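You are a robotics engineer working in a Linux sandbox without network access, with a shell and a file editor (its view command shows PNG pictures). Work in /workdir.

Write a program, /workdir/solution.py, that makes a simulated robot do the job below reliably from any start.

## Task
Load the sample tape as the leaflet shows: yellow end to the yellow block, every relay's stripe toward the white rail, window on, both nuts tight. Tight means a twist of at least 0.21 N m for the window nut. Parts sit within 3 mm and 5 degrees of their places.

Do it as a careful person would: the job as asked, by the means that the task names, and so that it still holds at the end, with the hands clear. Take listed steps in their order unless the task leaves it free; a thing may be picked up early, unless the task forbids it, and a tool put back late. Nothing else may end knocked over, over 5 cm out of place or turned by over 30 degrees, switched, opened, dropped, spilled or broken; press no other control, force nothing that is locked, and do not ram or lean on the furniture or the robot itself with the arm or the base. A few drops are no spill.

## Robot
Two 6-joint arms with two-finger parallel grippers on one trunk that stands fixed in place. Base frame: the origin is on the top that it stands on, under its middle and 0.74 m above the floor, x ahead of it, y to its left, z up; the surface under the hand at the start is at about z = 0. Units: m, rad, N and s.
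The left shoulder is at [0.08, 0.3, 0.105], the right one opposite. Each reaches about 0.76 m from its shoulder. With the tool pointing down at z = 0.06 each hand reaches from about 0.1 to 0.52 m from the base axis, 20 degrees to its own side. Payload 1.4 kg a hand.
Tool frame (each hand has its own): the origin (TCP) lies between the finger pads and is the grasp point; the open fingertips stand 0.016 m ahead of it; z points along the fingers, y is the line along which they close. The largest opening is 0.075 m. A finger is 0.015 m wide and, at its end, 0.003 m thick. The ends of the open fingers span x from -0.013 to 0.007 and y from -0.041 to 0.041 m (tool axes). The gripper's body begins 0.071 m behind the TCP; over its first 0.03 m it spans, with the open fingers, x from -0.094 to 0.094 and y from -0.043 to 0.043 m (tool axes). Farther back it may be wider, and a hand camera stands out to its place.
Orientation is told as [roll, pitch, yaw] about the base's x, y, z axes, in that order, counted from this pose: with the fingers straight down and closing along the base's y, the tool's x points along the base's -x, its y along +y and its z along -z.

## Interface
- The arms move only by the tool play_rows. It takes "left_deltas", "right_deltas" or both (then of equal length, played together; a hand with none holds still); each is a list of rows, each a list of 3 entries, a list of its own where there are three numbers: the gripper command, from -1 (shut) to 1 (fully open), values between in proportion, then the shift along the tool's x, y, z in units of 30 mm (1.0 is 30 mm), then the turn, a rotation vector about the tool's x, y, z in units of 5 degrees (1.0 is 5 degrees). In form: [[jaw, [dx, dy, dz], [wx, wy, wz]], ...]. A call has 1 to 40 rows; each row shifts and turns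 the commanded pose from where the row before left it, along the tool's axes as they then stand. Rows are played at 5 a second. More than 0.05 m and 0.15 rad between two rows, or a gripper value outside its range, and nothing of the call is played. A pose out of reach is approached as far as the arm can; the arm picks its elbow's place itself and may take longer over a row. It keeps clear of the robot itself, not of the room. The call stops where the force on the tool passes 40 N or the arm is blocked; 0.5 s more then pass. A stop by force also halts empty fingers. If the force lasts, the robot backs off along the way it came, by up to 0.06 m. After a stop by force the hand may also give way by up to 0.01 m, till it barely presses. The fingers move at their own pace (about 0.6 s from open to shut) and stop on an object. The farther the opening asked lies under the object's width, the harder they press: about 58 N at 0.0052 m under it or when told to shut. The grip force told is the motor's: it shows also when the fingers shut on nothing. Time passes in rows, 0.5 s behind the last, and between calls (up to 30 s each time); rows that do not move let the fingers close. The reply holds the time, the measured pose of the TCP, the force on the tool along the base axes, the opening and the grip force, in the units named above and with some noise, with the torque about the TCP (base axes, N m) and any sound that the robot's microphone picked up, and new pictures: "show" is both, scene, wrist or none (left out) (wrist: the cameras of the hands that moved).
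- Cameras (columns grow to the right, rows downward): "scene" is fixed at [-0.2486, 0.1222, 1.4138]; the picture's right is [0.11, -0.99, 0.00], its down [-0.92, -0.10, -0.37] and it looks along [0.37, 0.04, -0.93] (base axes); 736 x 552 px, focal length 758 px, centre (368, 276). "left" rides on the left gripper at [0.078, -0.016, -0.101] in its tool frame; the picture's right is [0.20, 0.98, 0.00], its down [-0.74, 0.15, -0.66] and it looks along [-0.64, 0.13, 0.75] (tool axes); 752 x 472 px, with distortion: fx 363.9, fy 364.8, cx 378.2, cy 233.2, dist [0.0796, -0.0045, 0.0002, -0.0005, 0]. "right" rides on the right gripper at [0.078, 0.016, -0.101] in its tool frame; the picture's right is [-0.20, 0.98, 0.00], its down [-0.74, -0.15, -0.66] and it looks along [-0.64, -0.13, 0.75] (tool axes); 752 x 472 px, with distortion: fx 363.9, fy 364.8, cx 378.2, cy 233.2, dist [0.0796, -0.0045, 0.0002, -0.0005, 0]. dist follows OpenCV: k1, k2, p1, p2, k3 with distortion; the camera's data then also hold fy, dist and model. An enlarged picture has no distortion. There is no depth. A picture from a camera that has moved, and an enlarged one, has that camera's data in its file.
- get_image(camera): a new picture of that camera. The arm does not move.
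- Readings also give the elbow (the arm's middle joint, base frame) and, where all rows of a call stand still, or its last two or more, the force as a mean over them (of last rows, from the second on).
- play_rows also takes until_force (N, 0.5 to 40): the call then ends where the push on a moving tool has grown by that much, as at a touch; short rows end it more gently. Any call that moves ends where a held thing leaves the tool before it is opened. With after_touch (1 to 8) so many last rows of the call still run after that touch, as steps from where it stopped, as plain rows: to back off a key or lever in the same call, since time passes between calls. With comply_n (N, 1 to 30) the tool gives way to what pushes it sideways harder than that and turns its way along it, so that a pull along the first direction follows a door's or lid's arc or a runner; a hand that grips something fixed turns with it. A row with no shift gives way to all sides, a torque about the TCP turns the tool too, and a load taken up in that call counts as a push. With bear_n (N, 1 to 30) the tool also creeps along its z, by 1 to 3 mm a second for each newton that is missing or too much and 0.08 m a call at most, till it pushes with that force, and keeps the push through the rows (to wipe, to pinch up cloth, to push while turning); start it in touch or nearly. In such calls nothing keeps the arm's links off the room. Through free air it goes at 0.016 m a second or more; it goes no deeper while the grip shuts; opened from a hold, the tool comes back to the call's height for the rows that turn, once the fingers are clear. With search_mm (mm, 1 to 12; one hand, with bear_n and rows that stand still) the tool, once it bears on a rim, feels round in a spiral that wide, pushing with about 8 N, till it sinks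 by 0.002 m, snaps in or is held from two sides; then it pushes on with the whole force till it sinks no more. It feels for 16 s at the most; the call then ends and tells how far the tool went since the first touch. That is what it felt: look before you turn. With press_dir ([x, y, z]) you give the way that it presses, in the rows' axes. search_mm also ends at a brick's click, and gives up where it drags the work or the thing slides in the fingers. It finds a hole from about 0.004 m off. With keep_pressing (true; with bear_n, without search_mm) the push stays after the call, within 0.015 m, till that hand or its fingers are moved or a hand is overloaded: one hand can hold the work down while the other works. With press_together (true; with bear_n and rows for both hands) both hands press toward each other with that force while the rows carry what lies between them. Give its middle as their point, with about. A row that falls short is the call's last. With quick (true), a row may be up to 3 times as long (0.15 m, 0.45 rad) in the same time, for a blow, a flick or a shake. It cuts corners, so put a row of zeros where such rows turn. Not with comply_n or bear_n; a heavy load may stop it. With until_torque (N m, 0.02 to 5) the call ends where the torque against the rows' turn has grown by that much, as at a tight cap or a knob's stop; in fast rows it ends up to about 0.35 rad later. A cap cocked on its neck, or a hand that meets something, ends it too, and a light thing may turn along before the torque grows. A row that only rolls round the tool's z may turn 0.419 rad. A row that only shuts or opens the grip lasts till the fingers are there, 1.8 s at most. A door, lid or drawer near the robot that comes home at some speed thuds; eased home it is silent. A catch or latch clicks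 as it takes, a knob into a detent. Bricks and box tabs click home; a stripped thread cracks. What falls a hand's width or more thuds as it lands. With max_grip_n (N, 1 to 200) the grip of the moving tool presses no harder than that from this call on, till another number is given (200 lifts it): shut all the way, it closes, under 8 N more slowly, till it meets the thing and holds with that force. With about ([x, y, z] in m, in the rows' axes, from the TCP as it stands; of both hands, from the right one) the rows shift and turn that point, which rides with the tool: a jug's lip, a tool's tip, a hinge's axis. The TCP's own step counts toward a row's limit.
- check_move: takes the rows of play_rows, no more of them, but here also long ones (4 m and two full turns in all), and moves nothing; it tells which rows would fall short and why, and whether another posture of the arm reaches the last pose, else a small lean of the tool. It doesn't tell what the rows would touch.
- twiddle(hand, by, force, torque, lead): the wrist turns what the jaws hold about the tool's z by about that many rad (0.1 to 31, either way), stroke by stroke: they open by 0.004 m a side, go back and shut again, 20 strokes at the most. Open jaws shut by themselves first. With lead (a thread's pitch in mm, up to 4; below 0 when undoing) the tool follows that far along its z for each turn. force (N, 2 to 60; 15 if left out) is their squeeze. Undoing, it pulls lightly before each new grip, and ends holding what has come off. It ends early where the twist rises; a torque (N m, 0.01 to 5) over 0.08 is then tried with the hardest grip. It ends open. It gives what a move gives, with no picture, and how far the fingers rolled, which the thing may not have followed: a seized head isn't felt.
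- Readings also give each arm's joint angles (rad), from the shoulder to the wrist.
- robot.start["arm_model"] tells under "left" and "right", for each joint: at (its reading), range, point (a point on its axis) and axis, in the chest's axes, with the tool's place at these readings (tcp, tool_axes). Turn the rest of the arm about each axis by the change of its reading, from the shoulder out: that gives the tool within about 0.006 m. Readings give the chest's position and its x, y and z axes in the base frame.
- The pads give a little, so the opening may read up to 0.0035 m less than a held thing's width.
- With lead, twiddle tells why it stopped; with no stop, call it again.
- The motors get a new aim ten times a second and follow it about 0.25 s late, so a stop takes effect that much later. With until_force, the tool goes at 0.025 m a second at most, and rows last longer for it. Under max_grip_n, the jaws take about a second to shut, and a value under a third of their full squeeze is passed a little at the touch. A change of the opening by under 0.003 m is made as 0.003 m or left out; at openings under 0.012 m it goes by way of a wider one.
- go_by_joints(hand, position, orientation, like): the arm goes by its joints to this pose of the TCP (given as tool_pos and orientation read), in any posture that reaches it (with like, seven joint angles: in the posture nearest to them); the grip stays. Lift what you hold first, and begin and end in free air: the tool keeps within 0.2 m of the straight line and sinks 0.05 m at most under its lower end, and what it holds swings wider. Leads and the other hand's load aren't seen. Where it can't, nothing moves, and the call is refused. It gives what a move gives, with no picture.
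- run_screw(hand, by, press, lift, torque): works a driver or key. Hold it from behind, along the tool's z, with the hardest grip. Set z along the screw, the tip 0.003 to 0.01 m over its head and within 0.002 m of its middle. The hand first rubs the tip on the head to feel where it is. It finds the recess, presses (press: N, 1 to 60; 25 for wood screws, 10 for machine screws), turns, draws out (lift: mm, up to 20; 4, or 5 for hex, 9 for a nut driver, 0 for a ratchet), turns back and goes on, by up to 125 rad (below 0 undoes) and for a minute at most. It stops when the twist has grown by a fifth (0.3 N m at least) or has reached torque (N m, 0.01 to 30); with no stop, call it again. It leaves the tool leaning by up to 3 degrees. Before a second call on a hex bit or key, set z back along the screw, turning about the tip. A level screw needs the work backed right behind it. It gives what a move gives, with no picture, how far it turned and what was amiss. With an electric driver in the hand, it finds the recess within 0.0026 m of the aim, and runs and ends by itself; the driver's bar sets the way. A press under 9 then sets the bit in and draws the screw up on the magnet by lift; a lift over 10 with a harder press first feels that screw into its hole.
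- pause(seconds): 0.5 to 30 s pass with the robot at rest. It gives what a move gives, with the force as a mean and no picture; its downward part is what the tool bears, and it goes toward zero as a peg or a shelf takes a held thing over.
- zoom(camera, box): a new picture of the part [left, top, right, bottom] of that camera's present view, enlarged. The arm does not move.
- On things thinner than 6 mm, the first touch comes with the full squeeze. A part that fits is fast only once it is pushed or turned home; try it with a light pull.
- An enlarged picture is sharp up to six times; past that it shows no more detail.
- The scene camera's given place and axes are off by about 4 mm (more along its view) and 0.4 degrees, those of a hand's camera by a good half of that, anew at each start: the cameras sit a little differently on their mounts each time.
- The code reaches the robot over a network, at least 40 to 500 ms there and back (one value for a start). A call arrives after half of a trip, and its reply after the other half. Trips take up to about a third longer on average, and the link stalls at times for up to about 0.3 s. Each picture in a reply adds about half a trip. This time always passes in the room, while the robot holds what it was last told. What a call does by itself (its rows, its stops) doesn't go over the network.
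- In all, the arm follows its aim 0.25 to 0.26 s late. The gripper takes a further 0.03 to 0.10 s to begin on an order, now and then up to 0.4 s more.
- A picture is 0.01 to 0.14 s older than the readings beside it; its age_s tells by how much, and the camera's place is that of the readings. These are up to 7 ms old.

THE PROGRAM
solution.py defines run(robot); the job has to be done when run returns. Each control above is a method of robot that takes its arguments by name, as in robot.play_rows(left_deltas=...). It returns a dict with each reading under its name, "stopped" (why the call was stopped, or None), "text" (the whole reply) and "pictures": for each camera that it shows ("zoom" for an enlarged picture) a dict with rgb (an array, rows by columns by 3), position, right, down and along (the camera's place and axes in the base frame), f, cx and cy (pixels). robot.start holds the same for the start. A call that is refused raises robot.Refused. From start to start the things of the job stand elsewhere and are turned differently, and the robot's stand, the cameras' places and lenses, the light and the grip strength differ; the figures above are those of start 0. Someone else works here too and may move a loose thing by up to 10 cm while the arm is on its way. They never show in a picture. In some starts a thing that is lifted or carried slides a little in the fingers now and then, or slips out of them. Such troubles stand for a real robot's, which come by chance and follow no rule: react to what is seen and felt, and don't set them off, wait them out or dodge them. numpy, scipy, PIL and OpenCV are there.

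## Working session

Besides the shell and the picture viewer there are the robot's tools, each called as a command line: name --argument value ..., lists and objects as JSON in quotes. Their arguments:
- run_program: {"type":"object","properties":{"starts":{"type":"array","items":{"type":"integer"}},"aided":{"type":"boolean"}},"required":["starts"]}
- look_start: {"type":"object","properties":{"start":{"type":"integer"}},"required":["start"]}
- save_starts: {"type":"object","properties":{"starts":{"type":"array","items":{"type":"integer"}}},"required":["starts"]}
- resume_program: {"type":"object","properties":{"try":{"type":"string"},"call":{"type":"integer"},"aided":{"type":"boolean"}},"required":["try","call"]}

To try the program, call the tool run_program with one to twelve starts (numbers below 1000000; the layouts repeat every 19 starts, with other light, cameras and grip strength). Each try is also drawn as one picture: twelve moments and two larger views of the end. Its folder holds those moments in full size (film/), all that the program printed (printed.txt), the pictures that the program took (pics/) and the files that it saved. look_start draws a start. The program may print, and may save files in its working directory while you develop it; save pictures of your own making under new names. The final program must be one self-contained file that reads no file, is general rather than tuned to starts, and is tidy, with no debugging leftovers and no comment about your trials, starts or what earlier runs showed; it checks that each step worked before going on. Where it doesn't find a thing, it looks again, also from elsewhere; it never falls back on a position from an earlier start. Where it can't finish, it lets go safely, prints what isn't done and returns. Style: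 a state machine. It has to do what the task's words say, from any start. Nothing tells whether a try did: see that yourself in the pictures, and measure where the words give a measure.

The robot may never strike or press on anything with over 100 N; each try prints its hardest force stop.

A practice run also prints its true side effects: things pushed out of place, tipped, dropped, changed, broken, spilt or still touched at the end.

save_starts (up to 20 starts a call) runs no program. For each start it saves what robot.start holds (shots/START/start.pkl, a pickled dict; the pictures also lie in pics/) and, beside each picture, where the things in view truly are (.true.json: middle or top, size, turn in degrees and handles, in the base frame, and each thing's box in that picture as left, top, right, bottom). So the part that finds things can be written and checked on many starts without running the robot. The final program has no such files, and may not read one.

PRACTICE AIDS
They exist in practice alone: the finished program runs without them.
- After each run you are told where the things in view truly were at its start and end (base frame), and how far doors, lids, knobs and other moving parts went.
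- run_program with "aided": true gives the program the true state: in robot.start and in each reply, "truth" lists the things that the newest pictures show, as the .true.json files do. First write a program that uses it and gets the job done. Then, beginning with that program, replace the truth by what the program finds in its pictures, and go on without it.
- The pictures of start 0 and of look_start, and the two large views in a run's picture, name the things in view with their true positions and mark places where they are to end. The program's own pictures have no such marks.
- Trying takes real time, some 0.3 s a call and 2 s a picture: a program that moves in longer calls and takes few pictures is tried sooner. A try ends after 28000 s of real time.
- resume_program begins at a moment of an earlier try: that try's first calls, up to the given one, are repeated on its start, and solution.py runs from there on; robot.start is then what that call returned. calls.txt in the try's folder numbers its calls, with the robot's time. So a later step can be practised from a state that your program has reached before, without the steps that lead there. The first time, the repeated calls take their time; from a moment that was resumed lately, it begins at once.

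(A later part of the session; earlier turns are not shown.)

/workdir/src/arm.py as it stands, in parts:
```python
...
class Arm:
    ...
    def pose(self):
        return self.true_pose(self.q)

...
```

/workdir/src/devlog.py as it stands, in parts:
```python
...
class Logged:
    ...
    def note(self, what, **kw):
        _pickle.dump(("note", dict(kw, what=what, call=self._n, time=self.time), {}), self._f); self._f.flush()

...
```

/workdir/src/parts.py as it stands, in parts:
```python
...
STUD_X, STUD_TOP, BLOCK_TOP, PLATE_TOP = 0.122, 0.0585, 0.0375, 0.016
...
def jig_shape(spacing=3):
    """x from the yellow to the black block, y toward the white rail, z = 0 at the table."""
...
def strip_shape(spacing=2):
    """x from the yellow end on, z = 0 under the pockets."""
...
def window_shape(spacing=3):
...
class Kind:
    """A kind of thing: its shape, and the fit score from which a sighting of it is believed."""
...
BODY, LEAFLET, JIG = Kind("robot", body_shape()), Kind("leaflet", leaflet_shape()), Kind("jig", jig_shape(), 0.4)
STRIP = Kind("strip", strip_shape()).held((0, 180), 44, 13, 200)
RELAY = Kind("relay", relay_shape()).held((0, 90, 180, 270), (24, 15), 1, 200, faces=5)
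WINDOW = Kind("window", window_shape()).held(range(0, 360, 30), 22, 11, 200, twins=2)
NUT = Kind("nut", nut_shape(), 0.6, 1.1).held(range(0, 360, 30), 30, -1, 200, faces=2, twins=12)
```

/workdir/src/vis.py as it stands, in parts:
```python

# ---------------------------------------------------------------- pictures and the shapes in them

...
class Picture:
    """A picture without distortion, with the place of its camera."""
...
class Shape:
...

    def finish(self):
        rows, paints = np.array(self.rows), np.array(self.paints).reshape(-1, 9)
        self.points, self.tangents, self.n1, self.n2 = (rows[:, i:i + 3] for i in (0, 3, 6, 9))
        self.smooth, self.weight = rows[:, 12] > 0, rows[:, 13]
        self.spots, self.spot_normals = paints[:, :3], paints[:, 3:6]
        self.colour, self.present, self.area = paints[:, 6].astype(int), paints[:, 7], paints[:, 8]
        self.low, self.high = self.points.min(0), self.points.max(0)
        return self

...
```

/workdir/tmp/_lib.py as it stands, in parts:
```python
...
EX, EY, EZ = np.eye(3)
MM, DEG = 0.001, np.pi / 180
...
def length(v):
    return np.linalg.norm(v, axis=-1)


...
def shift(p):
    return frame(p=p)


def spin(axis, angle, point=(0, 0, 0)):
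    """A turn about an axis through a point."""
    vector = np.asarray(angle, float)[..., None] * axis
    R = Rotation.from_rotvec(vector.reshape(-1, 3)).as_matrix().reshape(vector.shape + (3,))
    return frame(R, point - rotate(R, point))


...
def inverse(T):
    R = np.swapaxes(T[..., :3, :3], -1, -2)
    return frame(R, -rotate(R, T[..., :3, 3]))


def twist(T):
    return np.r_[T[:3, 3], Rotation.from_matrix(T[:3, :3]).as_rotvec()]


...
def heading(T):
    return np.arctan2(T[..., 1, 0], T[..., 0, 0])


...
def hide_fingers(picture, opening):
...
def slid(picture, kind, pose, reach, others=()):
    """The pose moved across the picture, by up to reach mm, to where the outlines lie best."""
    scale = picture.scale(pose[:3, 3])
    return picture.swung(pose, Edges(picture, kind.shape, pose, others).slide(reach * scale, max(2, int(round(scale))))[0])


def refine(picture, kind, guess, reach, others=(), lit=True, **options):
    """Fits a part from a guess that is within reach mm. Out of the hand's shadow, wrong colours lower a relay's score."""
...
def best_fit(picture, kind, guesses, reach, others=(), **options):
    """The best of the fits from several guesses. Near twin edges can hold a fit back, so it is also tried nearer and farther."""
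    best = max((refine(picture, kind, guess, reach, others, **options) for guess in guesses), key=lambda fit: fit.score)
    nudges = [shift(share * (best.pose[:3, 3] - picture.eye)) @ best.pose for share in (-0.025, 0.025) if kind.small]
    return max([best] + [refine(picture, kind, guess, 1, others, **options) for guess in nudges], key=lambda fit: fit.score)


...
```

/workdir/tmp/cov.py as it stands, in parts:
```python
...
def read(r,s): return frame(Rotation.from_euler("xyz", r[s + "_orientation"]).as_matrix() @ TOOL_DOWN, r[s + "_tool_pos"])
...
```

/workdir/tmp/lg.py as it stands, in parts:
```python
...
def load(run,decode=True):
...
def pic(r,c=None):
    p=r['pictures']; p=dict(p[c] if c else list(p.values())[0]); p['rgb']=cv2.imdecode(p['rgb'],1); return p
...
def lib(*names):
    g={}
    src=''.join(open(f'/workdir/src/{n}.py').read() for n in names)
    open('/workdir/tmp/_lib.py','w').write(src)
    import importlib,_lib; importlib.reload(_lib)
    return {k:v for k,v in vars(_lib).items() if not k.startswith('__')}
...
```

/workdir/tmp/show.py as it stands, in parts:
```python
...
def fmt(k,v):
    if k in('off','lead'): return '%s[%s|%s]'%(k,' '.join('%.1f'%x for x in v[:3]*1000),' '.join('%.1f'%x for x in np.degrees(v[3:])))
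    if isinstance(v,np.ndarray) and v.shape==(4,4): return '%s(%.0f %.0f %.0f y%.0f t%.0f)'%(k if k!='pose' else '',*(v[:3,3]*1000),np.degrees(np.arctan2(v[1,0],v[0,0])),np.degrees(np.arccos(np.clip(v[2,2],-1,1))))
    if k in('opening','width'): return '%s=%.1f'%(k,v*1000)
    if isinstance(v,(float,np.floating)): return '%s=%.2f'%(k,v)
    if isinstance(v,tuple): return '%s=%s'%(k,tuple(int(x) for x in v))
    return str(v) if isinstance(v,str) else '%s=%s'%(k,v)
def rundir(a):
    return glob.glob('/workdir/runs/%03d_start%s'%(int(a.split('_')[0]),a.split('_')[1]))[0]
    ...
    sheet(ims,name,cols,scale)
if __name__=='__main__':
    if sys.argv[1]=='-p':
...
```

View /workdir/tmp/a.png

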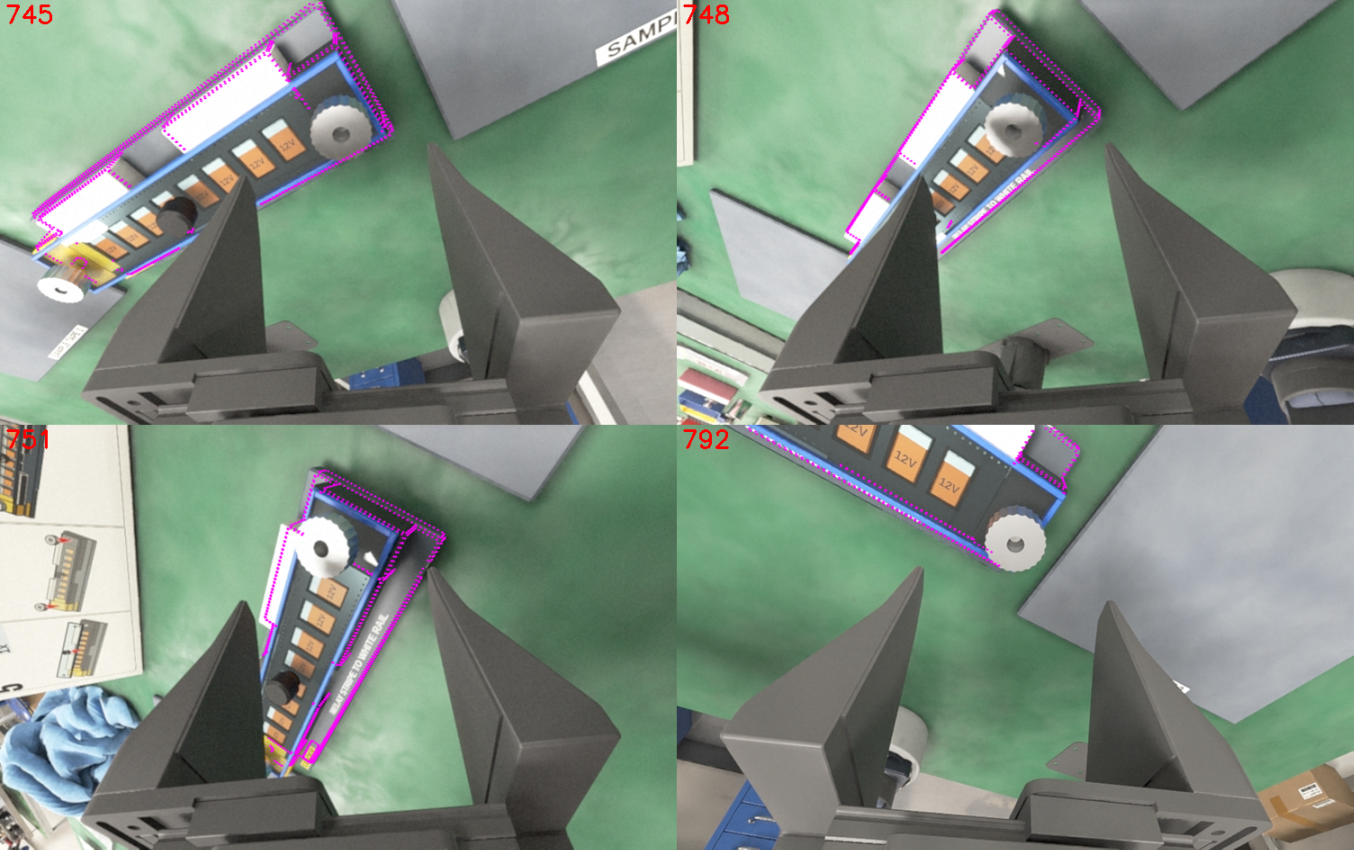

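```bash
cd /workdir/runs; ls 017_start5; cat 017_start5/printed.txt | tail -5; cd ../tmp; python - <<'E'
from lg import *
for s in (5,2):
    log=load(glob.glob('/workdir/runs/017_start%d'%s)[0]); n=0; last=None
    for nm,kw,r in log:
        if nm not in('note','start'): n+=1
        if r.get('truth'):
            j=[t for t in r['truth'] if t['name']=='tape jig']
            if j and (j[0]['centre'],j[0]['yaw'])!=last: last=(j[0]['centre'],j[0]['yaw']); print(s,n,last)
    n=0
    for nm,kw,r in log:
        if nm not in('note','start'): n+=1
        if s==5 and 615<=n<=640 and nm=='play_rows':
            side='left' if 'left_deltas' in kw else 'right'
            print(n,len(kw[side+'_deltas']),r['stopped'],r[side+'_orientation'],r[side+'_wrist_torque'],r[side+'_contact_force'],r[side+'_grasp_force'],r[side+'_opening'],[ (t['yaw'],t['centre'][2]) for t in r.get('truth',[]) if t['name']=='window nut' and t['centre'][2]>.04])
E
```

```text
calls.txt
film
film.png
log.pkl
pics
printed.txt
solution.py
The tape is loaded, the window is on and both nuts are tight.
5 0 ([0.28, 0.239, 0.029], -91.0)
615 1 None [-0.01, -0.005, 2.37] [0.07, 0.02, 0.01] [0.8, -0.9, 0.5] 53.1 0.028 [(-126.0, 0.052)]
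616 31 stopped in row 4 (left hand): the torque grew by the amount asked; the commanded pose is now the measured one [0.0, -0.014, 2.143] [0.11, -0.07, -0.1] [1.1, -0.4, 0.7] 52.9 0.028 [(-139.0, 0.052)]
617 1 None [0.0, -0.014, 2.147] [-0.01, 0.0, -0.01] [0.2, 1.1, -0.7] 0.1 0.0458 [(-139.0, 0.051)]
618 2 None [-0.01, -0.004, 2.386] [0.06, -0.01, -0.02] [1.9, 0.6, 0.2] 0.2 0.0458 [(-139.0, 0.051)]
619 1 None [-0.012, -0.006, 2.384] [0.02, -0.02, 0.01] [0.1, 1.3, 0.2] 0.1 0.0458 [(-139.0, 0.051)]
620 1 None [-0.009, -0.005, 2.377] [0.01, -0.01, 0.0] [1.9, 0.5, -0.1] 0.0 0.0458 [(-139.0, 0.051)]
621 1 None [-0.007, -0.005, 2.379] [-0.05, 0.09, -0.01] [1.2, 0.7, -0.2] 53.2 0.028 [(-139.0, 0.052)]
622 1 None [-0.007, -0.005, 2.379] [-0.13, 0.17, 0.13] [0.1, -0.8, -0.2] 53.3 0.028 [(-139.0, 0.052)]
623 1 None [-0.009, -0.005, 2.372] [-0.29, 0.24, 0.26] [1.2, 0.9, 0.2] 53.0 0.028 [(-139.0, 0.052)]
624 1 None [-0.009, -0.003, 2.354] [-0.19, 0.22, 0.31] [0.3, 0.2, -0.5] 53.2 0.028 [(-140.0, 0.052)]
625 1 None [-0.011, 0.0, 2.33] [-0.17, 0.15, 0.33] [0.8, 0.0, -0.1] 52.7 0.028 [(-141.0, 0.051)]
626 1 None [-0.01, 0.004, 2.302] [-0.16, 0.11, 0.21] [-0.8, 1.4, 0.3] 52.7 0.028 [(-142.0, 0.051)]
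627 1 None [-0.009, 0.002, 2.283] [-0.17, 0.2, 0.33] [0.8, 0.6, 0.6] 52.5 0.028 [(-142.0, 0.051)]
628 1 None [-0.008, 0.002, 2.254] [-0.22, 0.26, 0.31] [0.1, 0.1, -0.3] 52.7 0.028 [(-143.0, 0.051)]
629 1 None [-0.007, 0.0, 2.224] [-0.13, 0.15, 0.28] [0.0, 0.7, -0.4] 52.4 0.028 [(-143.0, 0.051)]
630 1 None [-0.007, 0.0, 2.192] [-0.15, 0.07, 0.25] [-0.5, 1.2, -0.4] 52.5 0.028 [(-143.0, 0.051)]
631 1 None [-0.012, 0.0, 2.159] [-0.18, 0.17, 0.3] [-0.3, 1.6, -0.7] 52.5 0.028 [(-143.0, 0.051)]
632 1 None [-0.012, 0.0, 2.141] [-0.08, 0.1, 0.31] [0.5, 0.4, -0.3] 52.7 0.028 [(-143.0, 0.051)]
633 1 None [-0.014, 0.0, 2.115] [-0.18, 0.22, 0.29] [0.5, 1.1, -0.2] 52.7 0.028 [(-143.0, 0.051)]
634 1 None [-0.01, 0.002, 2.089] [-0.12, 0.09, 0.32] [0.8, 0.1, -0.2] 52.0 0.028 [(-143.0, 0.051)]
635 1 None [-0.01, 0.0, 2.067] [0.02, -0.01, 0.36] [-0.2, -0.1, -0.5] 51.8 0.028 [(-143.0, 0.051)]
636 1 None [-0.01, 0.0, 2.045] [-0.18, 0.24, 0.36] [1.6, -1.1, 0.5] 51.8 0.028 [(-144.0, 0.051)]
637 1 None [-0.012, 0.0, 2.016] [-0.12, 0.26, 0.36] [0.9, -0.8, 0.5] 51.0 0.028 [(-144.0, 0.051)]
638 1 None [-0.012, 0.0, 1.972] [0.02, -0.01, 0.04] [-1.1, 0.1, -0.5] 0.1 0.0458 [(-144.0, 0.051)]
639 3 None [-0.003, 0.0, 1.983] [0.0, -0.05, 0.0] [0.0, 0.2, -1.3] 0.1 0.0458 [(-144.0, 0.051)]
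2 0 ([0.29, 0.13, 0.029], -90.0)
```

```bash
cd /workdir/tmp; python show.py 17_2 440 530 | cut -c1-130 | head -120
```

```text
440 798s step off[0.3 -0.1 -1.0|0.0 0.0 -0.0] push=-0.30
441 799s step off[0.1 -0.4 0.0|0.0 0.0 -0.0] push=0.30
441 799s step off[0.2 -0.3 -6.5|0.0 0.0 -0.0] push=0.30
442 800s step off[-1.8 -1.4 -5.7|0.0 0.0 0.0] push=0.70
443 801s step off[-0.5 -0.9 -3.5|0.0 0.0 -0.0] push=2.60
444 802s step off[0.0 -0.8 -3.6|0.0 0.0 -0.1] push=2.70
445 803s step off[0.0 -0.6 -3.3|0.0 0.0 -0.1] push=3.50
445 803s rub radius=0.00
446 807s step off[0.5 -0.0 -2.9|0.0 0.0 -0.1] push=0.80
447 808s step off[0.5 -0.1 -2.7|0.0 0.0 -0.1] push=3.80
447 808s rub radius=0.01
448 812s step off[-0.5 0.4 -3.0|0.0 0.0 -0.3] push=2.60
449 813s step off[-0.1 0.1 -2.9|0.0 0.0 -0.1] push=4.40
449 813s rub radius=0.01
451 816s  relay (283 48 46 y-90 t2) score=0.83 held off[-4.0 0.1 -5.5|0.1 -1.3 0.2]
451 816s  jig (282 132 3 y-90 t0) score=0.27 site off[0.4 0.1 0.0|-0.0 -0.0 0.1]
451 816s  strip (282 132 18 y-90 t0) score=0.15 pockets off[-0.0 0.2 15.8|0.0 -0.0 -0.0]
451 816s miss off[0.2 1.5 18.7|0.9 1.3 -0.1]
453 820s step off[-2.1 -3.0 -13.2|0.0 0.0 0.1] push=0.30
454 821s step off[0.4 1.1 -1.7|0.0 0.0 0.2] push=1.00
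455 822s step off[0.4 1.0 0.6|0.0 0.0 0.0] push=0.60
456 822s  relay (282 47 52 y-90 t1) score=0.84 held off[-4.0 0.1 -5.5|0.1 -1.3 0.2]
456 822s  jig (283 132 3 y-90 t0) score=0.28 site off[0.5 0.8 0.1|-0.0 -0.0 0.1]
456 822s  strip (283 132 18 y-90 t0) score=0.14 pockets off[-0.3 0.0 15.8|0.0 -0.0 -0.1]
456 822s miss off[0.9 -1.1 24.8|0.1 0.1 -0.1]
456 822s step off[1.1 0.9 -2.8|0.0 0.0 0.1] push=0.60
457 824s step off[0.5 0.0 -2.3|0.0 0.0 0.0] push=0.60
458 825s step off[-0.3 -0.5 -2.4|0.0 0.0 0.1] push=-0.10
459 826s step off[-0.8 0.1 -0.1|0.0 0.0 0.2] push=1.20
459 826s step off[-0.8 0.1 -6.6|0.0 0.0 0.2] push=1.20
460 827s step off[0.2 -0.5 -3.2|0.0 0.0 0.1] push=0.30
461 828s step off[-0.1 -0.1 -3.1|0.0 0.0 -0.3] push=3.50
461 828s rub radius=0.00
462 832s step off[0.2 -0.1 -2.8|0.0 0.0 -0.8] push=1.50
463 833s step off[0.5 -0.8 -2.7|0.0 0.0 -0.1] push=2.50
464 834s step off[-0.0 -0.5 -2.8|0.0 0.0 -0.0] push=5.30
464 834s rub radius=0.01
465 837s step off[-0.7 -0.1 -2.7|0.0 0.0 0.0] push=3.60
465 837s rub radius=0.01
467 841s  relay (284 49 46 y-90 t2) score=0.85 held off[-3.9 0.0 -5.6|0.0 -1.2 0.2]
467 841s  jig (282 132 2 y-90 t0) score=0.27 site off[0.5 0.1 0.0|-0.0 -0.0 0.1]
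467 841s  strip (282 132 18 y-90 t0) score=0.15 pockets off[-0.1 0.2 15.8|0.0 -0.0 -0.0]
467 841s miss off[-1.2 1.6 18.7|0.6 1.5 0.2]
469 844s step off[-0.9 -1.4 -12.7|0.0 0.0 -0.0] push=1.70
470 846s step off[0.3 0.0 -5.7|0.0 0.0 -0.0] push=0.80
471 847s step off[0.6 -0.0 -2.7|0.0 0.0 0.0] push=0.80
472 848s step off[-0.3 -1.0 -0.5|0.0 0.0 -0.0] push=0.90
473 848s  relay (282 49 53 y-90 t1) score=0.87 held off[-4.0 -0.0 -5.5|-0.0 -1.2 0.2]
473 848s  jig (283 132 3 y-90 t0) score=0.27 site off[0.4 0.6 0.1|-0.0 -0.0 0.1]
473 848s  strip (283 132 18 y-90 t0) score=0.19 pockets off[0.1 0.4 15.8|0.0 -0.0 -0.0]
473 848s miss off[-1.0 -0.1 25.9|0.1 0.9 -0.0]
473 848s step off[0.2 -0.8 -3.9|0.0 0.0 0.0] push=0.90
474 849s step off[0.4 -0.6 -1.8|0.0 0.0 0.1] push=1.60
475 850s step off[0.0 0.3 1.3|0.0 0.0 0.2] push=0.80
475 850s step off[0.0 0.4 -5.2|0.0 0.0 0.2] push=0.80
476 852s step off[0.8 0.0 -3.1|0.0 0.0 0.1] push=1.60
477 853s step off[0.6 0.1 -2.9|0.0 0.0 0.1] push=4.20
478 854s step off[0.7 0.0 -2.7|0.0 0.0 0.1] push=4.80
478 854s rub radius=0.00
479 857s step off[-0.9 0.3 -2.7|0.0 0.0 -0.0] push=2.60
480 858s step off[-0.6 0.1 -2.6|0.0 0.0 -0.0] push=4.70
480 858s rub radius=0.01
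481 862s step off[-1.1 -1.5 -2.8|0.0 0.0 -0.2] push=4.50
481 862s rub radius=0.01
483 866s  relay (285 52 46 y-90 t2) score=0.86 held off[-4.0 -0.0 -5.5|-0.0 -1.3 0.3]
483 866s  jig (283 132 3 y-90 t0) score=0.28 site off[0.3 0.4 0.0|-0.0 -0.0 0.1]
483 866s  strip (283 132 18 y-90 t0) score=0.14 pockets off[-0.4 0.2 15.8|0.0 -0.0 -0.0]
483 866s miss off[-3.7 2.3 18.4|0.6 2.0 0.2]
485 869s step off[-1.0 -3.4 -12.7|0.0 0.0 -0.1] push=0.70
486 870s step off[2.0 0.6 -0.1|0.0 0.0 -0.1] push=0.90
487 870s  relay (280 48 53 y-90 t1) score=0.84 held off[-4.0 -0.0 -5.5|-0.1 -1.2 0.3]
487 870s  jig (283 132 3 y-90 t0) score=0.24 site off[0.8 0.5 0.1|-0.0 -0.0 0.1]
487 870s  strip (283 132 18 y-90 t0) score=0.13 pockets off[-0.4 0.3 15.8|0.0 -0.0 -0.0]
487 870s miss off[0.1 -2.2 25.5|-0.5 0.3 0.1]
487 870s step off[2.1 0.2 -3.6|0.0 0.0 -0.1] push=0.90
488 872s step off[0.6 -0.1 -2.9|0.0 0.0 0.2] push=0.60
489 873s step off[-0.3 0.3 -2.3|0.0 0.0 0.3] push=0.00
490 874s step off[-0.8 0.6 -1.0|0.0 0.0 -0.0] push=1.60
491 875s step off[-0.0 0.4 0.1|0.0 0.0 -0.1] push=0.60
491 875s step off[-0.0 0.4 -6.4|0.0 0.0 -0.1] push=0.60
492 876s step off[-0.0 -0.4 -4.5|0.0 0.0 -0.2] push=0.40
493 878s step off[0.2 -0.9 -3.2|0.0 0.0 -0.1] push=1.70
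494 879s step off[-0.6 -0.5 -2.9|0.0 0.0 -0.0] push=5.50
494 879s rub radius=0.00
495 882s step off[-1.1 -0.0 -2.7|0.0 0.0 0.2] push=2.40
496 883s step off[0.2 -0.7 -2.7|0.0 0.0 0.1] push=4.00
496 883s rub radius=0.01
497 887s step off[-0.8 -1.3 -2.9|0.0 0.0 0.2] push=2.90
498 888s step off[-0.5 -1.6 -3.0|0.0 0.0 0.0] push=6.30
498 888s rub radius=0.01
500 892s  relay (284 49 46 y-90 t2) score=0.85 held off[-3.9 -0.0 -5.6|-0.1 -1.2 0.3]
500 892s  jig (283 132 3 y-90 t0) score=0.27 site off[0.6 0.3 0.1|-0.0 -0.0 0.1]
500 892s  strip (283 132 18 y-90 t0) score=0.15 pockets off[-0.1 0.2 15.8|0.0 -0.0 -0.0]
500 892s miss off[-1.3 1.4 18.5|0.7 1.6 0.2]
500 892s trouble relay 8 does not go into its place
500 892s  recover
500 892s  put_aside
501 894s  set_down
503 900s step off[-2.4 -4.8 -24.7|0.0 0.0 0.9] push=0.50
504 901s step off[1.0 1.5 -10.1|0.0 0.0 -0.4] push=0.30
505 902s step off[0.4 0.1 -6.8|0.0 0.0 -0.4] push=4.20
507 905s  inspect
509 908s  relay (192 -37 12 y-29 t1) score=0.81 inspect
509 908s  approach
509 908s plan left choice=(0, 0, 23) cost=0.31 rest=None
512 921s  relay (192 -36 9 y-29 t1) score=0.85 approach
512 921s  grasp
514 925s step off[0.7 -1.2 -8.7|0.0 0.0 -0.1] push=-0.40
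515 926s step off[0.1 0.3 -2.5|0.0 0.0 -0.1] push=0.30
516 927s step off[0.9 -0.6 1.5|0.0 0.0 -0.0] push=1.10
517 928s closed opening=23.0 width=24.0 off[-1.4 -0.2 -1.2|-0.6 0.4 0.0]
519 930s  relay (193 -35 34 y-29 t0) score=0.88 held off[-1.8 0.1 -0.5|0.2 0.4 -0.1]
519 930s  bring
521 935s  relay (334 46 80 y-90 t1) score=0.90 held off[-2.0 0.1 -0.3|0.2 0.8 -0.1]
522 935s  jig (280 131 0 y-90 t0) score=0.69 wide
522 935s  strip (281 131 16 y-90 t0) score=0.74 pockets off[-0.5 0.5 15.8|0.0 -0.0 0.0]
522 935s  insert
524 939s step off[-2.7 -0.2 -6.6|0.0 0.0 0.0] push=1.30
525 940s step off[1.0 0.1 -1.8|0.0 0.0 -0.0] push=0.50
526 941s step off[0.5 0.5 -0.8|0.0 0.0 0.0] push=-0.10
```

```bash
cd /workdir/tmp; python show.py 17_2 422 440 | cut -c1-130 | grep -v step; python show.py -p 17_2 432,433,438,451 2 0.9
```

```text
423 775s  relay (534 -241 1 y-26 t1) score=0.79 approach
423 775s  grasp
428 782s closed opening=14.9 width=15.0 off[0.4 -0.4 -1.9|0.1 -0.5 0.3]
430 784s  relay (536 -237 42 y-26 t1) score=0.80 held off[-4.2 -0.0 -5.3|0.4 -1.3 0.1]
430 784s  bring
432 788s  relay (331 50 75 y-90 t0) score=0.82 held off[-4.3 0.1 -5.1|0.2 -1.3 0.1]
433 788s  jig (282 132 2 y-90 t0) score=0.66 wide
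433 788s  strip (282 133 18 y-90 t0) score=0.94 pockets off[-0.3 0.2 15.8|0.0 -0.0 -0.0]
433 788s  insert
437 794s  relay (282 48 54 y-90 t1) score=0.86 held off[-4.1 0.0 -5.4|0.2 -1.1 0.2]
437 794s  jig (283 132 3 y-90 t0) score=0.17 site off[0.3 0.6 0.0|-0.0 -0.0 0.1]
437 794s  strip (283 132 18 y-90 t0) score=0.12 pockets off[-0.1 0.3 15.8|0.0 -0.0 -0.0]
437 794s miss off[0.4 -0.7 26.3|-1.0 -0.7 -0.2]
```

View /workdir/tmp/a.png

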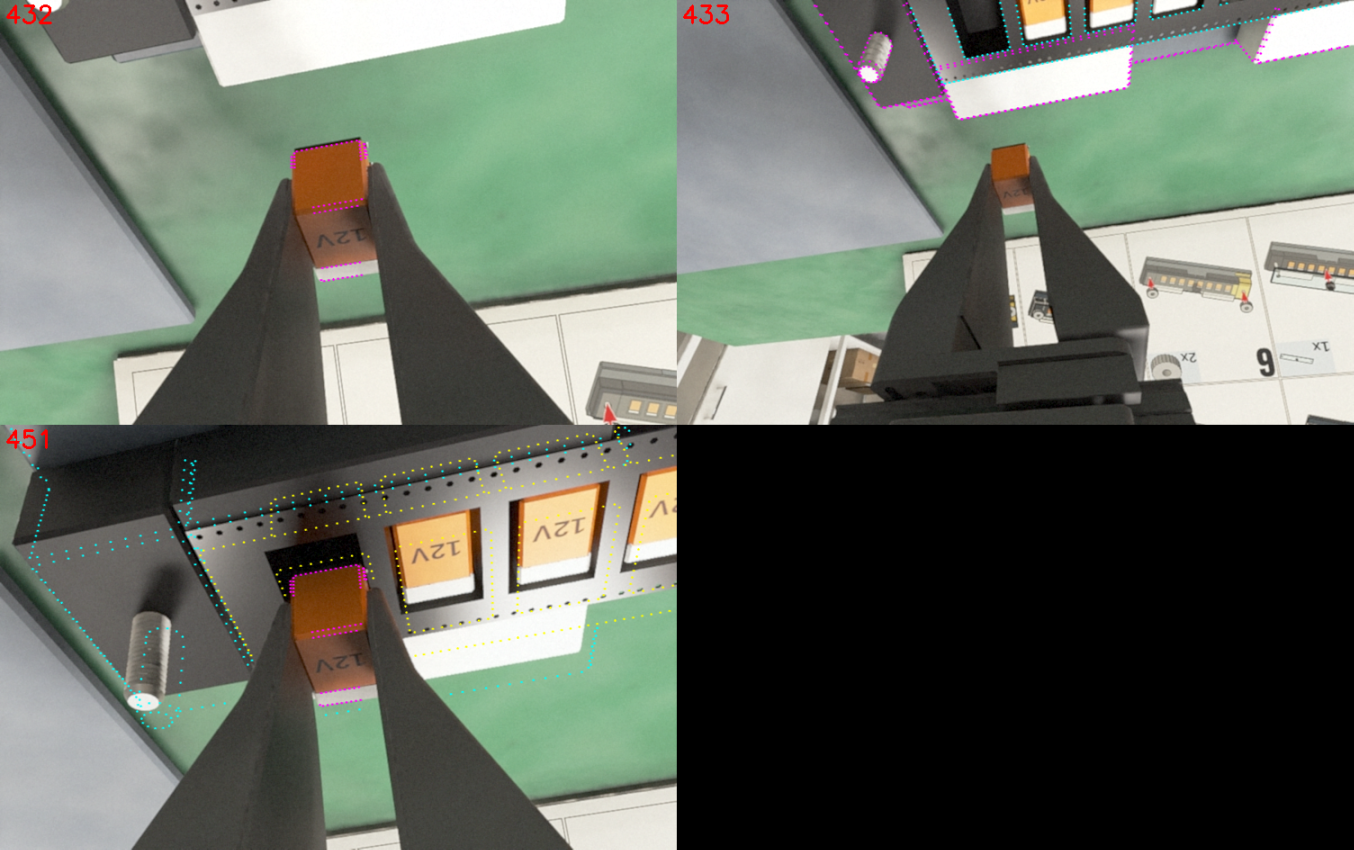

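```bash
cd /workdir
python - <<'E'
import re
p='/workdir/src/vis.py'; s=open(p).read()
s=s.replace('''    def finish(self):
        rows, paints''','''    def add(self, other, offset):
        """Takes in another shape at an offset in metres."""
        self.rows += [np.r_[row[:3] + offset, row[3:]] for row in other.rows]
        self.solids += [(normals, offsets + normals @ offset) for normals, offsets in other.solids]
        return self.finish()

    def finish(self):
        rows, paints''')
open(p,'w').write(s)
p='/workdir/src/parts.py'; s=open(p).read()
s=s.replace('''STRIP = Kind("strip"''','''FILLED_JIG = Kind("jig", jig_shape().add(strip_shape(3), PLATE_TOP * EZ), 0.4)
CLOSED_JIG = Kind("jig", jig_shape().add(strip_shape(6), PLATE_TOP * EZ).add(window_shape(), BLOCK_TOP * EZ), 0.4)
STRIP = Kind("strip"''')
open(p,'w').write(s)
E
cd tmp; cat > j1.py <<'E'
from show import *
import time
G=lib('kin','vis','parts','hand','rec'); globals().update({k:v for k,v in G.items() if k not in('load','pic','draw','sheet')})
K={'jig':JIG,'strip':STRIP,'relay':RELAY,'window':WINDOW,'nut':NUT,'leaflet':LEAFLET}
def cases(run):
    n=0;P=None;prev=None
    for nm,kw,r in load(rundir(run)):
        if nm not in('note','start'):
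            n+=1
            if r.get('pictures'): R=r
        elif nm=='note':
            if kw['what']=='picture': note=kw
            if kw['what']=='fit' and kw['kind']=='jig':
                P=Picture(pic(R)); P.pose=note['pose']; P.tool=note['tool']; hide_fingers(P,note['opening'])
                oth=[type('T',(),dict(shape=K[k].shape,pose=p,kind=K[k])) for k,p in kw['others']]
                inside=[o for o in oth if o.kind in(STRIP,WINDOW) and length((inverse(kw['pose'])@o.pose)[:3,3]-[0,0,.016 if o.kind is STRIP else .0375])<.003 and not (kw['step']=='site' and o.kind is held)]
                kind=[JIG,FILLED_JIG,CLOSED_JIG][len(inside)]
                yield n,P,kw,kind,[o for o in oth if o not in inside],prev
                prev=kw['pose']
            if kw['what']=='fit' and kw['step']=='held': held=K[kw['kind']]
def grounded(p): return shift(p[:3,3]*[1,1,0])@spin(EZ,heading(p))
if __name__=='__main__':
  for run in sys.argv[1:]:
    ims=[]
    for n,P,kw,kind,oth,prev in cases(run):
        if prev is None: continue
        t=time.time()
        if kw['step']=='wide':
            flat=grounded(prev)
            fit=best_fit(P,kind,[flat]+[slid(P,kind,flat@spin(EZ,a*DEG),11,oth) for a in(0,-2,2)],4,oth,slack=[5*MM,5*MM,1.5*MM,.3*DEG,.3*DEG,2*DEG]); anchor=fit.pose; f2=fit
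        else:
            fit=refine(P,kind,anchor,2,oth,slack=(.7*MM,.7*MM,.2*MM,.06*DEG,.06*DEG,.2*DEG))
            f2=refine(P,kind,slid(P,kind,anchor,9,oth),2,oth,slack=(2*MM,2*MM,1*MM,.1*DEG,.1*DEG,.5*DEG))
        print(run,n,kw['step'],'BFC'[[JIG,FILLED_JIG,CLOSED_JIG].index(kind)],'old %.2f new %.2f n=%d'%(kw['score'],fit.score,fit.count),'z %.1f'%(fit.pose[2,3]*1e3),fmt('off',twist(inverse(kw['pose'])@fit.pose)),'' if f2 is fit else '%.2f '%f2.score+fmt('off',twist(inverse(fit.pose)@f2.pose)),'%.1fs'%(time.time()-t))
E
python j1.py 17_2 > j1.txt; awk '$3=="wide"' j1.txt | cut -c1-100; awk '$3=="site"' j1.txt | cut -c1-140
```

```text
Traceback (most recent call last):
  File "/workdir/tmp/j1.py", line 32, in <module>
    fit=refine(P,kind,anchor,2,oth,slack=(.7*MM,.7*MM,.2*MM,.06*DEG,.06*DEG,.2*DEG))
                      ^^^^^^
NameError: name 'anchor' is not defined
```

```bash
cd /workdir/tmp; sed -i 's/if prev is None: continue/prev=kw["pose"] if prev is None else prev/' j1.py; python j1.py 17_2 > j1.txt; awk '$3=="wide"' j1.txt | cut -c6-100; awk '$3=="site"' j1.txt | cut -c6-140
```

```text
69 wide B old 0.68 new 0.68 n=396 z -0.3 off[-0.1 -0.1 -0.2|-0.1 0.2 -0.0]  0.3s
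90 wide F old 0.75 new 0.80 n=943 z -0.6 off[0.8 -0.0 -0.1|-0.1 0.1 0.1]  0.5s
105 wide F old 0.74 new 0.72 n=493 z -0.7 off[0.9 -0.1 -0.1|-0.0 -0.0 -0.0]  0.5s
122 wide F old 0.64 new 0.65 n=612 z 0.3 off[0.4 0.8 -0.0|0.1 0.2 0.3]  0.5s
175 wide F old 0.74 new 0.73 n=476 z -0.2 off[0.6 -0.5 1.3|0.4 -0.3 -0.2]  0.4s
193 wide F old 0.74 new 0.78 n=1013 z -0.5 off[0.2 -0.0 0.0|0.0 0.0 -0.0]  0.5s
196 wide F old 0.75 new 0.77 n=713 z -0.5 off[0.1 0.4 -0.6|-0.7 0.2 0.2]  0.4s
199 wide F old 0.64 new 0.67 n=933 z 0.1 off[0.2 0.2 -0.1|-0.7 -0.1 0.1]  0.5s
215 wide B old 0.69 new 0.70 n=395 z 1.1 off[-0.1 0.2 -0.2|0.4 0.1 0.0]  0.3s
233 wide F old 0.75 new 0.77 n=886 z -0.1 off[0.3 -0.1 0.1|-0.0 -0.0 -0.0]  0.5s
236 wide F old 0.69 new 0.73 n=764 z -1.2 off[0.7 0.0 -0.1|-0.0 0.0 0.0]  0.5s
252 wide F old 0.70 new 0.75 n=691 z -0.0 off[1.1 -0.3 0.4|-0.5 -0.0 -0.0]  0.5s
273 wide F old 0.69 new 0.72 n=961 z -0.3 off[-0.6 -0.1 -0.8|-0.4 -0.0 0.0]  0.5s
327 wide F old 0.66 new 0.72 n=557 z -0.8 off[0.1 -0.1 -1.2|-0.6 -0.4 0.0]  0.5s
345 wide F old 0.63 new 0.69 n=835 z -0.3 off[0.8 0.0 -1.3|-0.0 -0.2 -0.1]  0.5s
362 wide F old 0.79 new 0.77 n=436 z -0.6 off[0.1 -0.0 -0.1|0.3 0.1 0.1]  0.5s
380 wide F old 0.65 new 0.71 n=734 z -0.9 off[-1.0 0.4 -1.1|0.2 0.0 0.1]  0.5s
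396 wide F old 0.73 new 0.70 n=754 z -1.2 off[-2.8 0.2 -2.3|-0.0 0.3 0.1]  0.5s
414 wide F old 0.72 new 0.73 n=875 z -0.6 off[-0.7 0.1 -0.3|0.2 -0.1 -0.0]  0.5s
417 wide F old 0.74 new 0.75 n=1161 z -1.1 off[-0.2 -0.1 0.1|-0.1 -0.1 -0.0]  0.5s
433 wide B old 0.66 new 0.66 n=357 z 2.3 off[0.0 0.1 -0.2|-0.1 -0.1 -0.1]  0.4s
522 wide B old 0.69 new 0.69 n=311 z 0.1 off[0.2 -0.1 -0.4|-0.2 -0.1 -0.0]  0.4s
540 wide F old 0.70 new 0.67 n=534 z 0.2 off[-0.0 0.1 0.0|0.7 -0.1 0.3]  0.5s
555 wide F old 0.78 new 0.76 n=516 z -0.9 off[-0.7 -0.2 0.3|-0.4 -0.2 -0.1]  0.5s
574 wide C old 0.67 new 0.72 n=2141 z 0.0 off[0.3 -0.2 0.4|-0.4 0.0 -0.0]  0.8s
609 wide C old 0.70 new 0.67 n=1995 z -0.5 off[0.0 0.0 0.2|-0.1 0.1 -0.0]  0.8s
626 wide C old 0.62 new 0.67 n=1152 z -0.2 off[-0.0 -0.2 0.2|-0.3 0.1 0.0]  0.8s
708 wide B old 0.71 new 0.68 n=262 z -2.3 off[0.2 1.0 1.3|0.1 -0.1 0.3]  0.4s
711 wide C old 0.56 new 0.68 n=544 z -0.3 off[0.2 -1.7 1.4|-0.9 0.1 -0.8]  0.7s
727 wide C old 0.56 new 0.66 n=1919 z 1.0 off[2.5 -0.1 1.4|-0.2 -0.1 0.2]  0.8s
745 wide B old 0.51 new 0.51 n=847 z -0.2 off[0.4 0.3 4.1|0.2 0.2 -1.2]  0.5s
748 wide B old 0.58 new 0.57 n=818 z -0.0 off[3.8 -0.7 7.4|-0.0 -0.0 -0.0]  0.4s
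751 wide C old 0.45 new 0.60 n=1744 z -0.4 off[2.1 -0.2 9.2|0.2 -0.0 0.4]  0.8s
769 wide B old 0.52 new 0.50 n=244 z -0.5 off[-2.5 2.0 6.5|0.3 0.3 -0.2]  0.4s
789 wide C old 0.53 new 0.62 n=553 z 1.3 off[-2.8 1.5 7.2|-1.1 0.6 -0.2]  0.8s
792 wide B old 0.46 new 0.42 n=350 z -0.3 off[-1.6 1.1 10.9|0.3 0.2 -0.0]  0.5s
795 wide B old 0.52 new 0.50 n=481 z -0.7 off[-4.9 -1.5 11.8|-0.3 0.7 0.6]  0.5s
814 wide B old 0.42 new 0.48 n=1065 z 1.8 off[2.8 0.1 5.0|0.1 -1.3 1.2]  0.5s
903 wide B old 0.52 new 0.52 n=762 z -1.0 off[1.9 0.2 -0.3|-0.3 -0.6 0.2]  0.5s
920 wide C old 0.64 new 0.67 n=1483 z 1.3 off[0.8 0.2 0.6|-0.2 0.0 0.1]  0.9s
1004 wide C old 0.55 new 0.57 n=2017 z 0.4 off[1.1 0.4 1.2|-0.5 0.2 -0.1]  1.0s
74 site B old 0.56 new 0.56 n=223 z -0.3 off[-0.2 -0.0 -0.2|-0.1 0.2 -0.0] 0.51 off[-0.3 0.3 -0.3|0.0 -0.0 -0.4] 0.1s
82 site B old 0.49 new 0.58 n=164 z -0.4 off[-0.1 -0.7 -0.2|-0.1 0.2 0.0] 0.63 off[-0.2 -0.2 0.6|-0.1 0.3 0.0] 0.1s
112 site F old 0.55 new 0.51 n=341 z -0.7 off[0.7 0.3 -0.0|-0.0 -0.0 0.1] 0.54 off[0.0 0.2 0.4|-0.0 0.2 0.0] 0.2s
117 site F old 0.55 new 0.52 n=349 z -0.7 off[0.4 0.2 -0.2|-0.0 -0.1 0.1] 0.54 off[-0.1 -0.3 -0.0|-0.1 0.2 -0.1] 0.2s
180 site F old 0.62 new 0.68 n=543 z -0.3 off[0.6 -1.0 1.2|0.4 -0.3 -0.5] 0.66 off[0.2 -0.3 0.1|-0.2 -0.2 -0.2] 0.2s
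187 site F old 0.61 new 0.53 n=524 z -0.3 off[0.5 -0.3 1.2|0.4 -0.3 -0.2] 0.63 off[-0.0 -0.4 -0.7|-0.3 0.1 -0.4] 0.2s
218 site F old 0.64 new 0.58 n=516 z 0.9 off[0.2 0.6 -0.2|0.4 0.1 0.2] 0.62 off[-0.5 0.3 -0.6|-0.3 -0.2 0.3] 0.2s
227 site F old 0.50 new 0.59 n=511 z 0.8 off[0.5 0.3 -0.3|0.4 0.1 0.1] 0.71 off[-1.5 -0.2 -1.2|-0.3 -0.1 0.1] 0.2s
256 site F old 0.50 new 0.42 n=465 z 0.0 off[0.6 -0.1 0.4|-0.5 0.0 -0.1] 0.67 off[0.6 1.0 1.1|0.2 0.2 0.3] 0.2s
267 site F old 0.53 new 0.69 n=442 z 0.1 off[0.2 0.3 0.5|-0.5 0.0 0.1] 0.70 off[0.2 0.1 0.2|0.3 -0.1 0.0] 0.2s
333 site F old 0.49 new 0.67 n=339 z -0.7 off[0.7 0.3 -1.1|-0.5 -0.4 -0.2] 0.57 off[0.3 -0.3 -0.2|-0.5 -0.3 -0.0] 0.2s
339 site F old 0.43 new 0.67 n=317 z -0.9 off[0.3 0.1 -1.3|-0.6 -0.4 -0.1] 0.57 off[0.3 -0.3 -0.0|-0.5 -0.4 -0.1] 0.2s
367 site F old 0.51 new 0.61 n=443 z -0.3 off[-0.1 -0.4 0.1|0.3 0.1 0.1] 0.68 off[-0.1 -0.4 0.4|-0.0 0.0 -0.0] 0.2s
375 site F old 0.48 new 0.65 n=430 z -0.4 off[-0.0 -0.0 0.1|0.3 0.1 0.1] 0.62 off[-0.0 0.2 -0.0|0.2 -0.2 -0.1] 0.2s
401 site F old 0.41 new 0.53 n=409 z -1.3 off[-3.6 0.6 -2.4|-0.0 0.3 -0.0] 0.64 off[0.7 -0.7 1.3|-0.3 0.3 0.2] 0.2s
407 site F old 0.59 new 0.43 n=425 z -1.3 off[-2.3 1.2 -2.3|-0.0 0.3 0.2] 0.63 off[-0.1 -0.8 1.5|-0.3 0.3 0.2] 0.2s
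437 site F old 0.17 new 0.15 n=406 z 2.3 off[0.0 0.0 -0.2|-0.1 -0.1 -0.1] 0.60 off[2.1 -3.2 -2.7|-1.0 -0.9 -0.6] 0.2s
451 site F old 0.27 new 0.24 n=409 z 2.3 off[0.2 0.1 -0.2|-0.1 -0.1 -0.1] 0.52 off[1.8 -4.2 -3.9|-1.3 -1.0 -0.1] 0.2s
456 site F old 0.28 new 0.23 n=406 z 2.3 off[0.1 0.0 -0.2|-0.1 -0.1 -0.1] 0.56 off[1.6 -3.9 -3.3|-1.0 -0.9 -0.4] 0.2s
467 site F old 0.27 new 0.24 n=413 z 2.3 off[0.2 0.1 -0.2|-0.1 -0.1 -0.1] 0.40 off[1.8 -2.9 -4.1|-1.3 -1.0 -0.2] 0.2s
473 site F old 0.27 new 0.24 n=414 z 2.3 off[0.2 0.1 -0.2|-0.1 -0.1 -0.1] 0.55 off[1.9 -4.0 -4.0|-1.3 -1.0 -0.3] 0.2s
483 site F old 0.28 new 0.24 n=408 z 2.3 off[0.2 0.1 -0.2|-0.1 -0.1 -0.1] 0.53 off[2.1 -3.8 -4.4|-1.3 -1.0 -0.2] 0.2s
487 site F old 0.24 new 0.20 n=415 z 2.4 off[0.1 0.1 -0.2|-0.1 -0.1 -0.1] 0.56 off[1.5 -3.3 -3.1|-1.0 -0.9 -0.4] 0.2s
500 site F old 0.27 new 0.23 n=414 z 2.3 off[0.1 0.1 -0.2|-0.1 -0.1 -0.1] 0.53 off[2.0 -3.7 -4.2|-1.3 -1.0 -0.3] 0.2s
527 site F old 0.51 new 0.55 n=305 z -0.0 off[0.0 0.3 -0.3|-0.2 -0.1 -0.1] 0.57 off[0.5 0.1 -0.6|-0.5 -0.1 -0.1] 0.2s
534 site F old 0.55 new 0.54 n=318 z 0.0 off[-0.1 0.0 -0.3|-0.2 -0.1 0.0] 0.56 off[0.7 0.6 -0.8|-0.3 0.1 -0.1] 0.2s
561 site F old 0.66 new 0.69 n=947 z -1.0 off[-0.4 -0.3 0.3|-0.4 -0.2 -0.1] 0.70 off[-0.1 0.0 -0.3|-0.1 0.2 0.1] 0.2s
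566 site F old 0.65 new 0.68 n=910 z -0.9 off[-0.5 -0.2 0.2|-0.4 -0.2 -0.2] 0.69 off[-0.0 0.1 -0.1|0.0 0.0 -0.0] 0.2s
614 site C old 0.44 new 0.49 n=926 z -0.4 off[-0.1 -0.1 0.2|-0.1 0.1 -0.0] 0.61 off[1.3 -0.2 0.5|-0.1 -0.1 -0.1] 0.3s
621 site C old 0.59 new 0.60 n=872 z -0.4 off[-0.1 -0.1 0.2|-0.1 0.2 -0.0] 0.61 off[-0.1 -0.3 0.6|-0.1 -0.1 -0.1] 0.3s
733 site C old 0.38 new 0.48 n=838 z 0.9 off[1.6 -0.9 1.4|-0.2 -0.1 0.1] 0.49 off[0.1 -0.2 -0.4|-0.1 -0.1 0.1] 0.3s
739 site C old 0.27 new 0.50 n=748 z 1.0 off[2.9 -0.2 1.4|-0.2 -0.1 0.2] 0.50 off[-0.0 -0.0 -0.0|-0.0 0.0 -0.0] 0.3s
776 site C old 0.46 new 0.39 n=368 z -0.5 off[-1.6 1.9 6.6|0.3 0.3 -0.2] 0.55 off[0.1 2.2 -0.5|0.4 -0.2 0.1] 0.3s
784 site C old 0.35 new 0.43 n=370 z -0.6 off[-2.8 2.7 6.4|0.3 0.3 -0.2] 0.44 off[1.3 -0.1 -0.5|-0.0 -0.2 0.0] 0.3s
822 site C old 0.23 new 0.33 n=814 z 1.7 off[3.4 0.4 5.0|0.1 -1.2 1.2] 0.49 off[0.9 1.1 -2.1|0.3 -0.5 -0.3] 0.3s
832 site C old 0.29 new 0.42 n=821 z 1.7 off[3.5 0.4 4.9|0.1 -1.3 1.0] 0.48 off[0.4 -0.1 -2.1|0.1 -0.5 -0.0] 0.3s
842 site C old 0.30 new 0.35 n=791 z 1.7 off[3.3 -0.4 5.0|0.1 -1.2 1.2] 0.48 off[0.6 1.1 -1.2|0.2 -0.4 -0.3] 0.3s
847 site C old 0.31 new 0.44 n=845 z 1.7 off[3.3 0.6 5.0|0.1 -1.3 1.0] 0.49 off[0.6 -0.0 -1.6|0.1 -0.5 -0.0] 0.3s
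858 site C old 0.30 new 0.48 n=838 z 1.8 off[3.8 0.4 5.0|0.1 -1.3 1.0] 0.49 off[0.1 -0.3 -1.5|0.0 -0.3 0.1] 0.3s
867 site C old 0.29 new 0.37 n=835 z 1.8 off[2.8 0.6 5.0|0.1 -1.3 0.9] 0.48 off[1.3 -0.0 -1.9|0.1 -0.5 -0.0] 0.3s
875 site C old 0.26 new 0.30 n=801 z 1.7 off[3.7 0.4 4.9|0.1 -1.2 1.3] 0.49 off[1.3 1.3 -1.9|0.4 -0.5 -0.3] 0.3s
881 site C old 0.30 new 0.44 n=833 z 1.7 off[3.5 0.4 4.9|0.1 -1.3 1.0] 0.47 off[0.4 -0.1 -1.5|0.0 -0.3 -0.0] 0.3s
909 site C old 0.42 new 0.45 n=824 z -0.9 off[1.6 -0.1 -0.2|-0.3 -0.6 0.4] 0.48 off[0.2 -0.0 0.8|-0.0 -0.0 0.1] 0.3s
915 site C old 0.38 new 0.37 n=737 z -1.0 off[1.6 -0.3 -0.2|-0.3 -0.6 0.1] 0.48 off[-0.2 -1.2 1.2|-0.2 0.4 0.4] 0.3s
```

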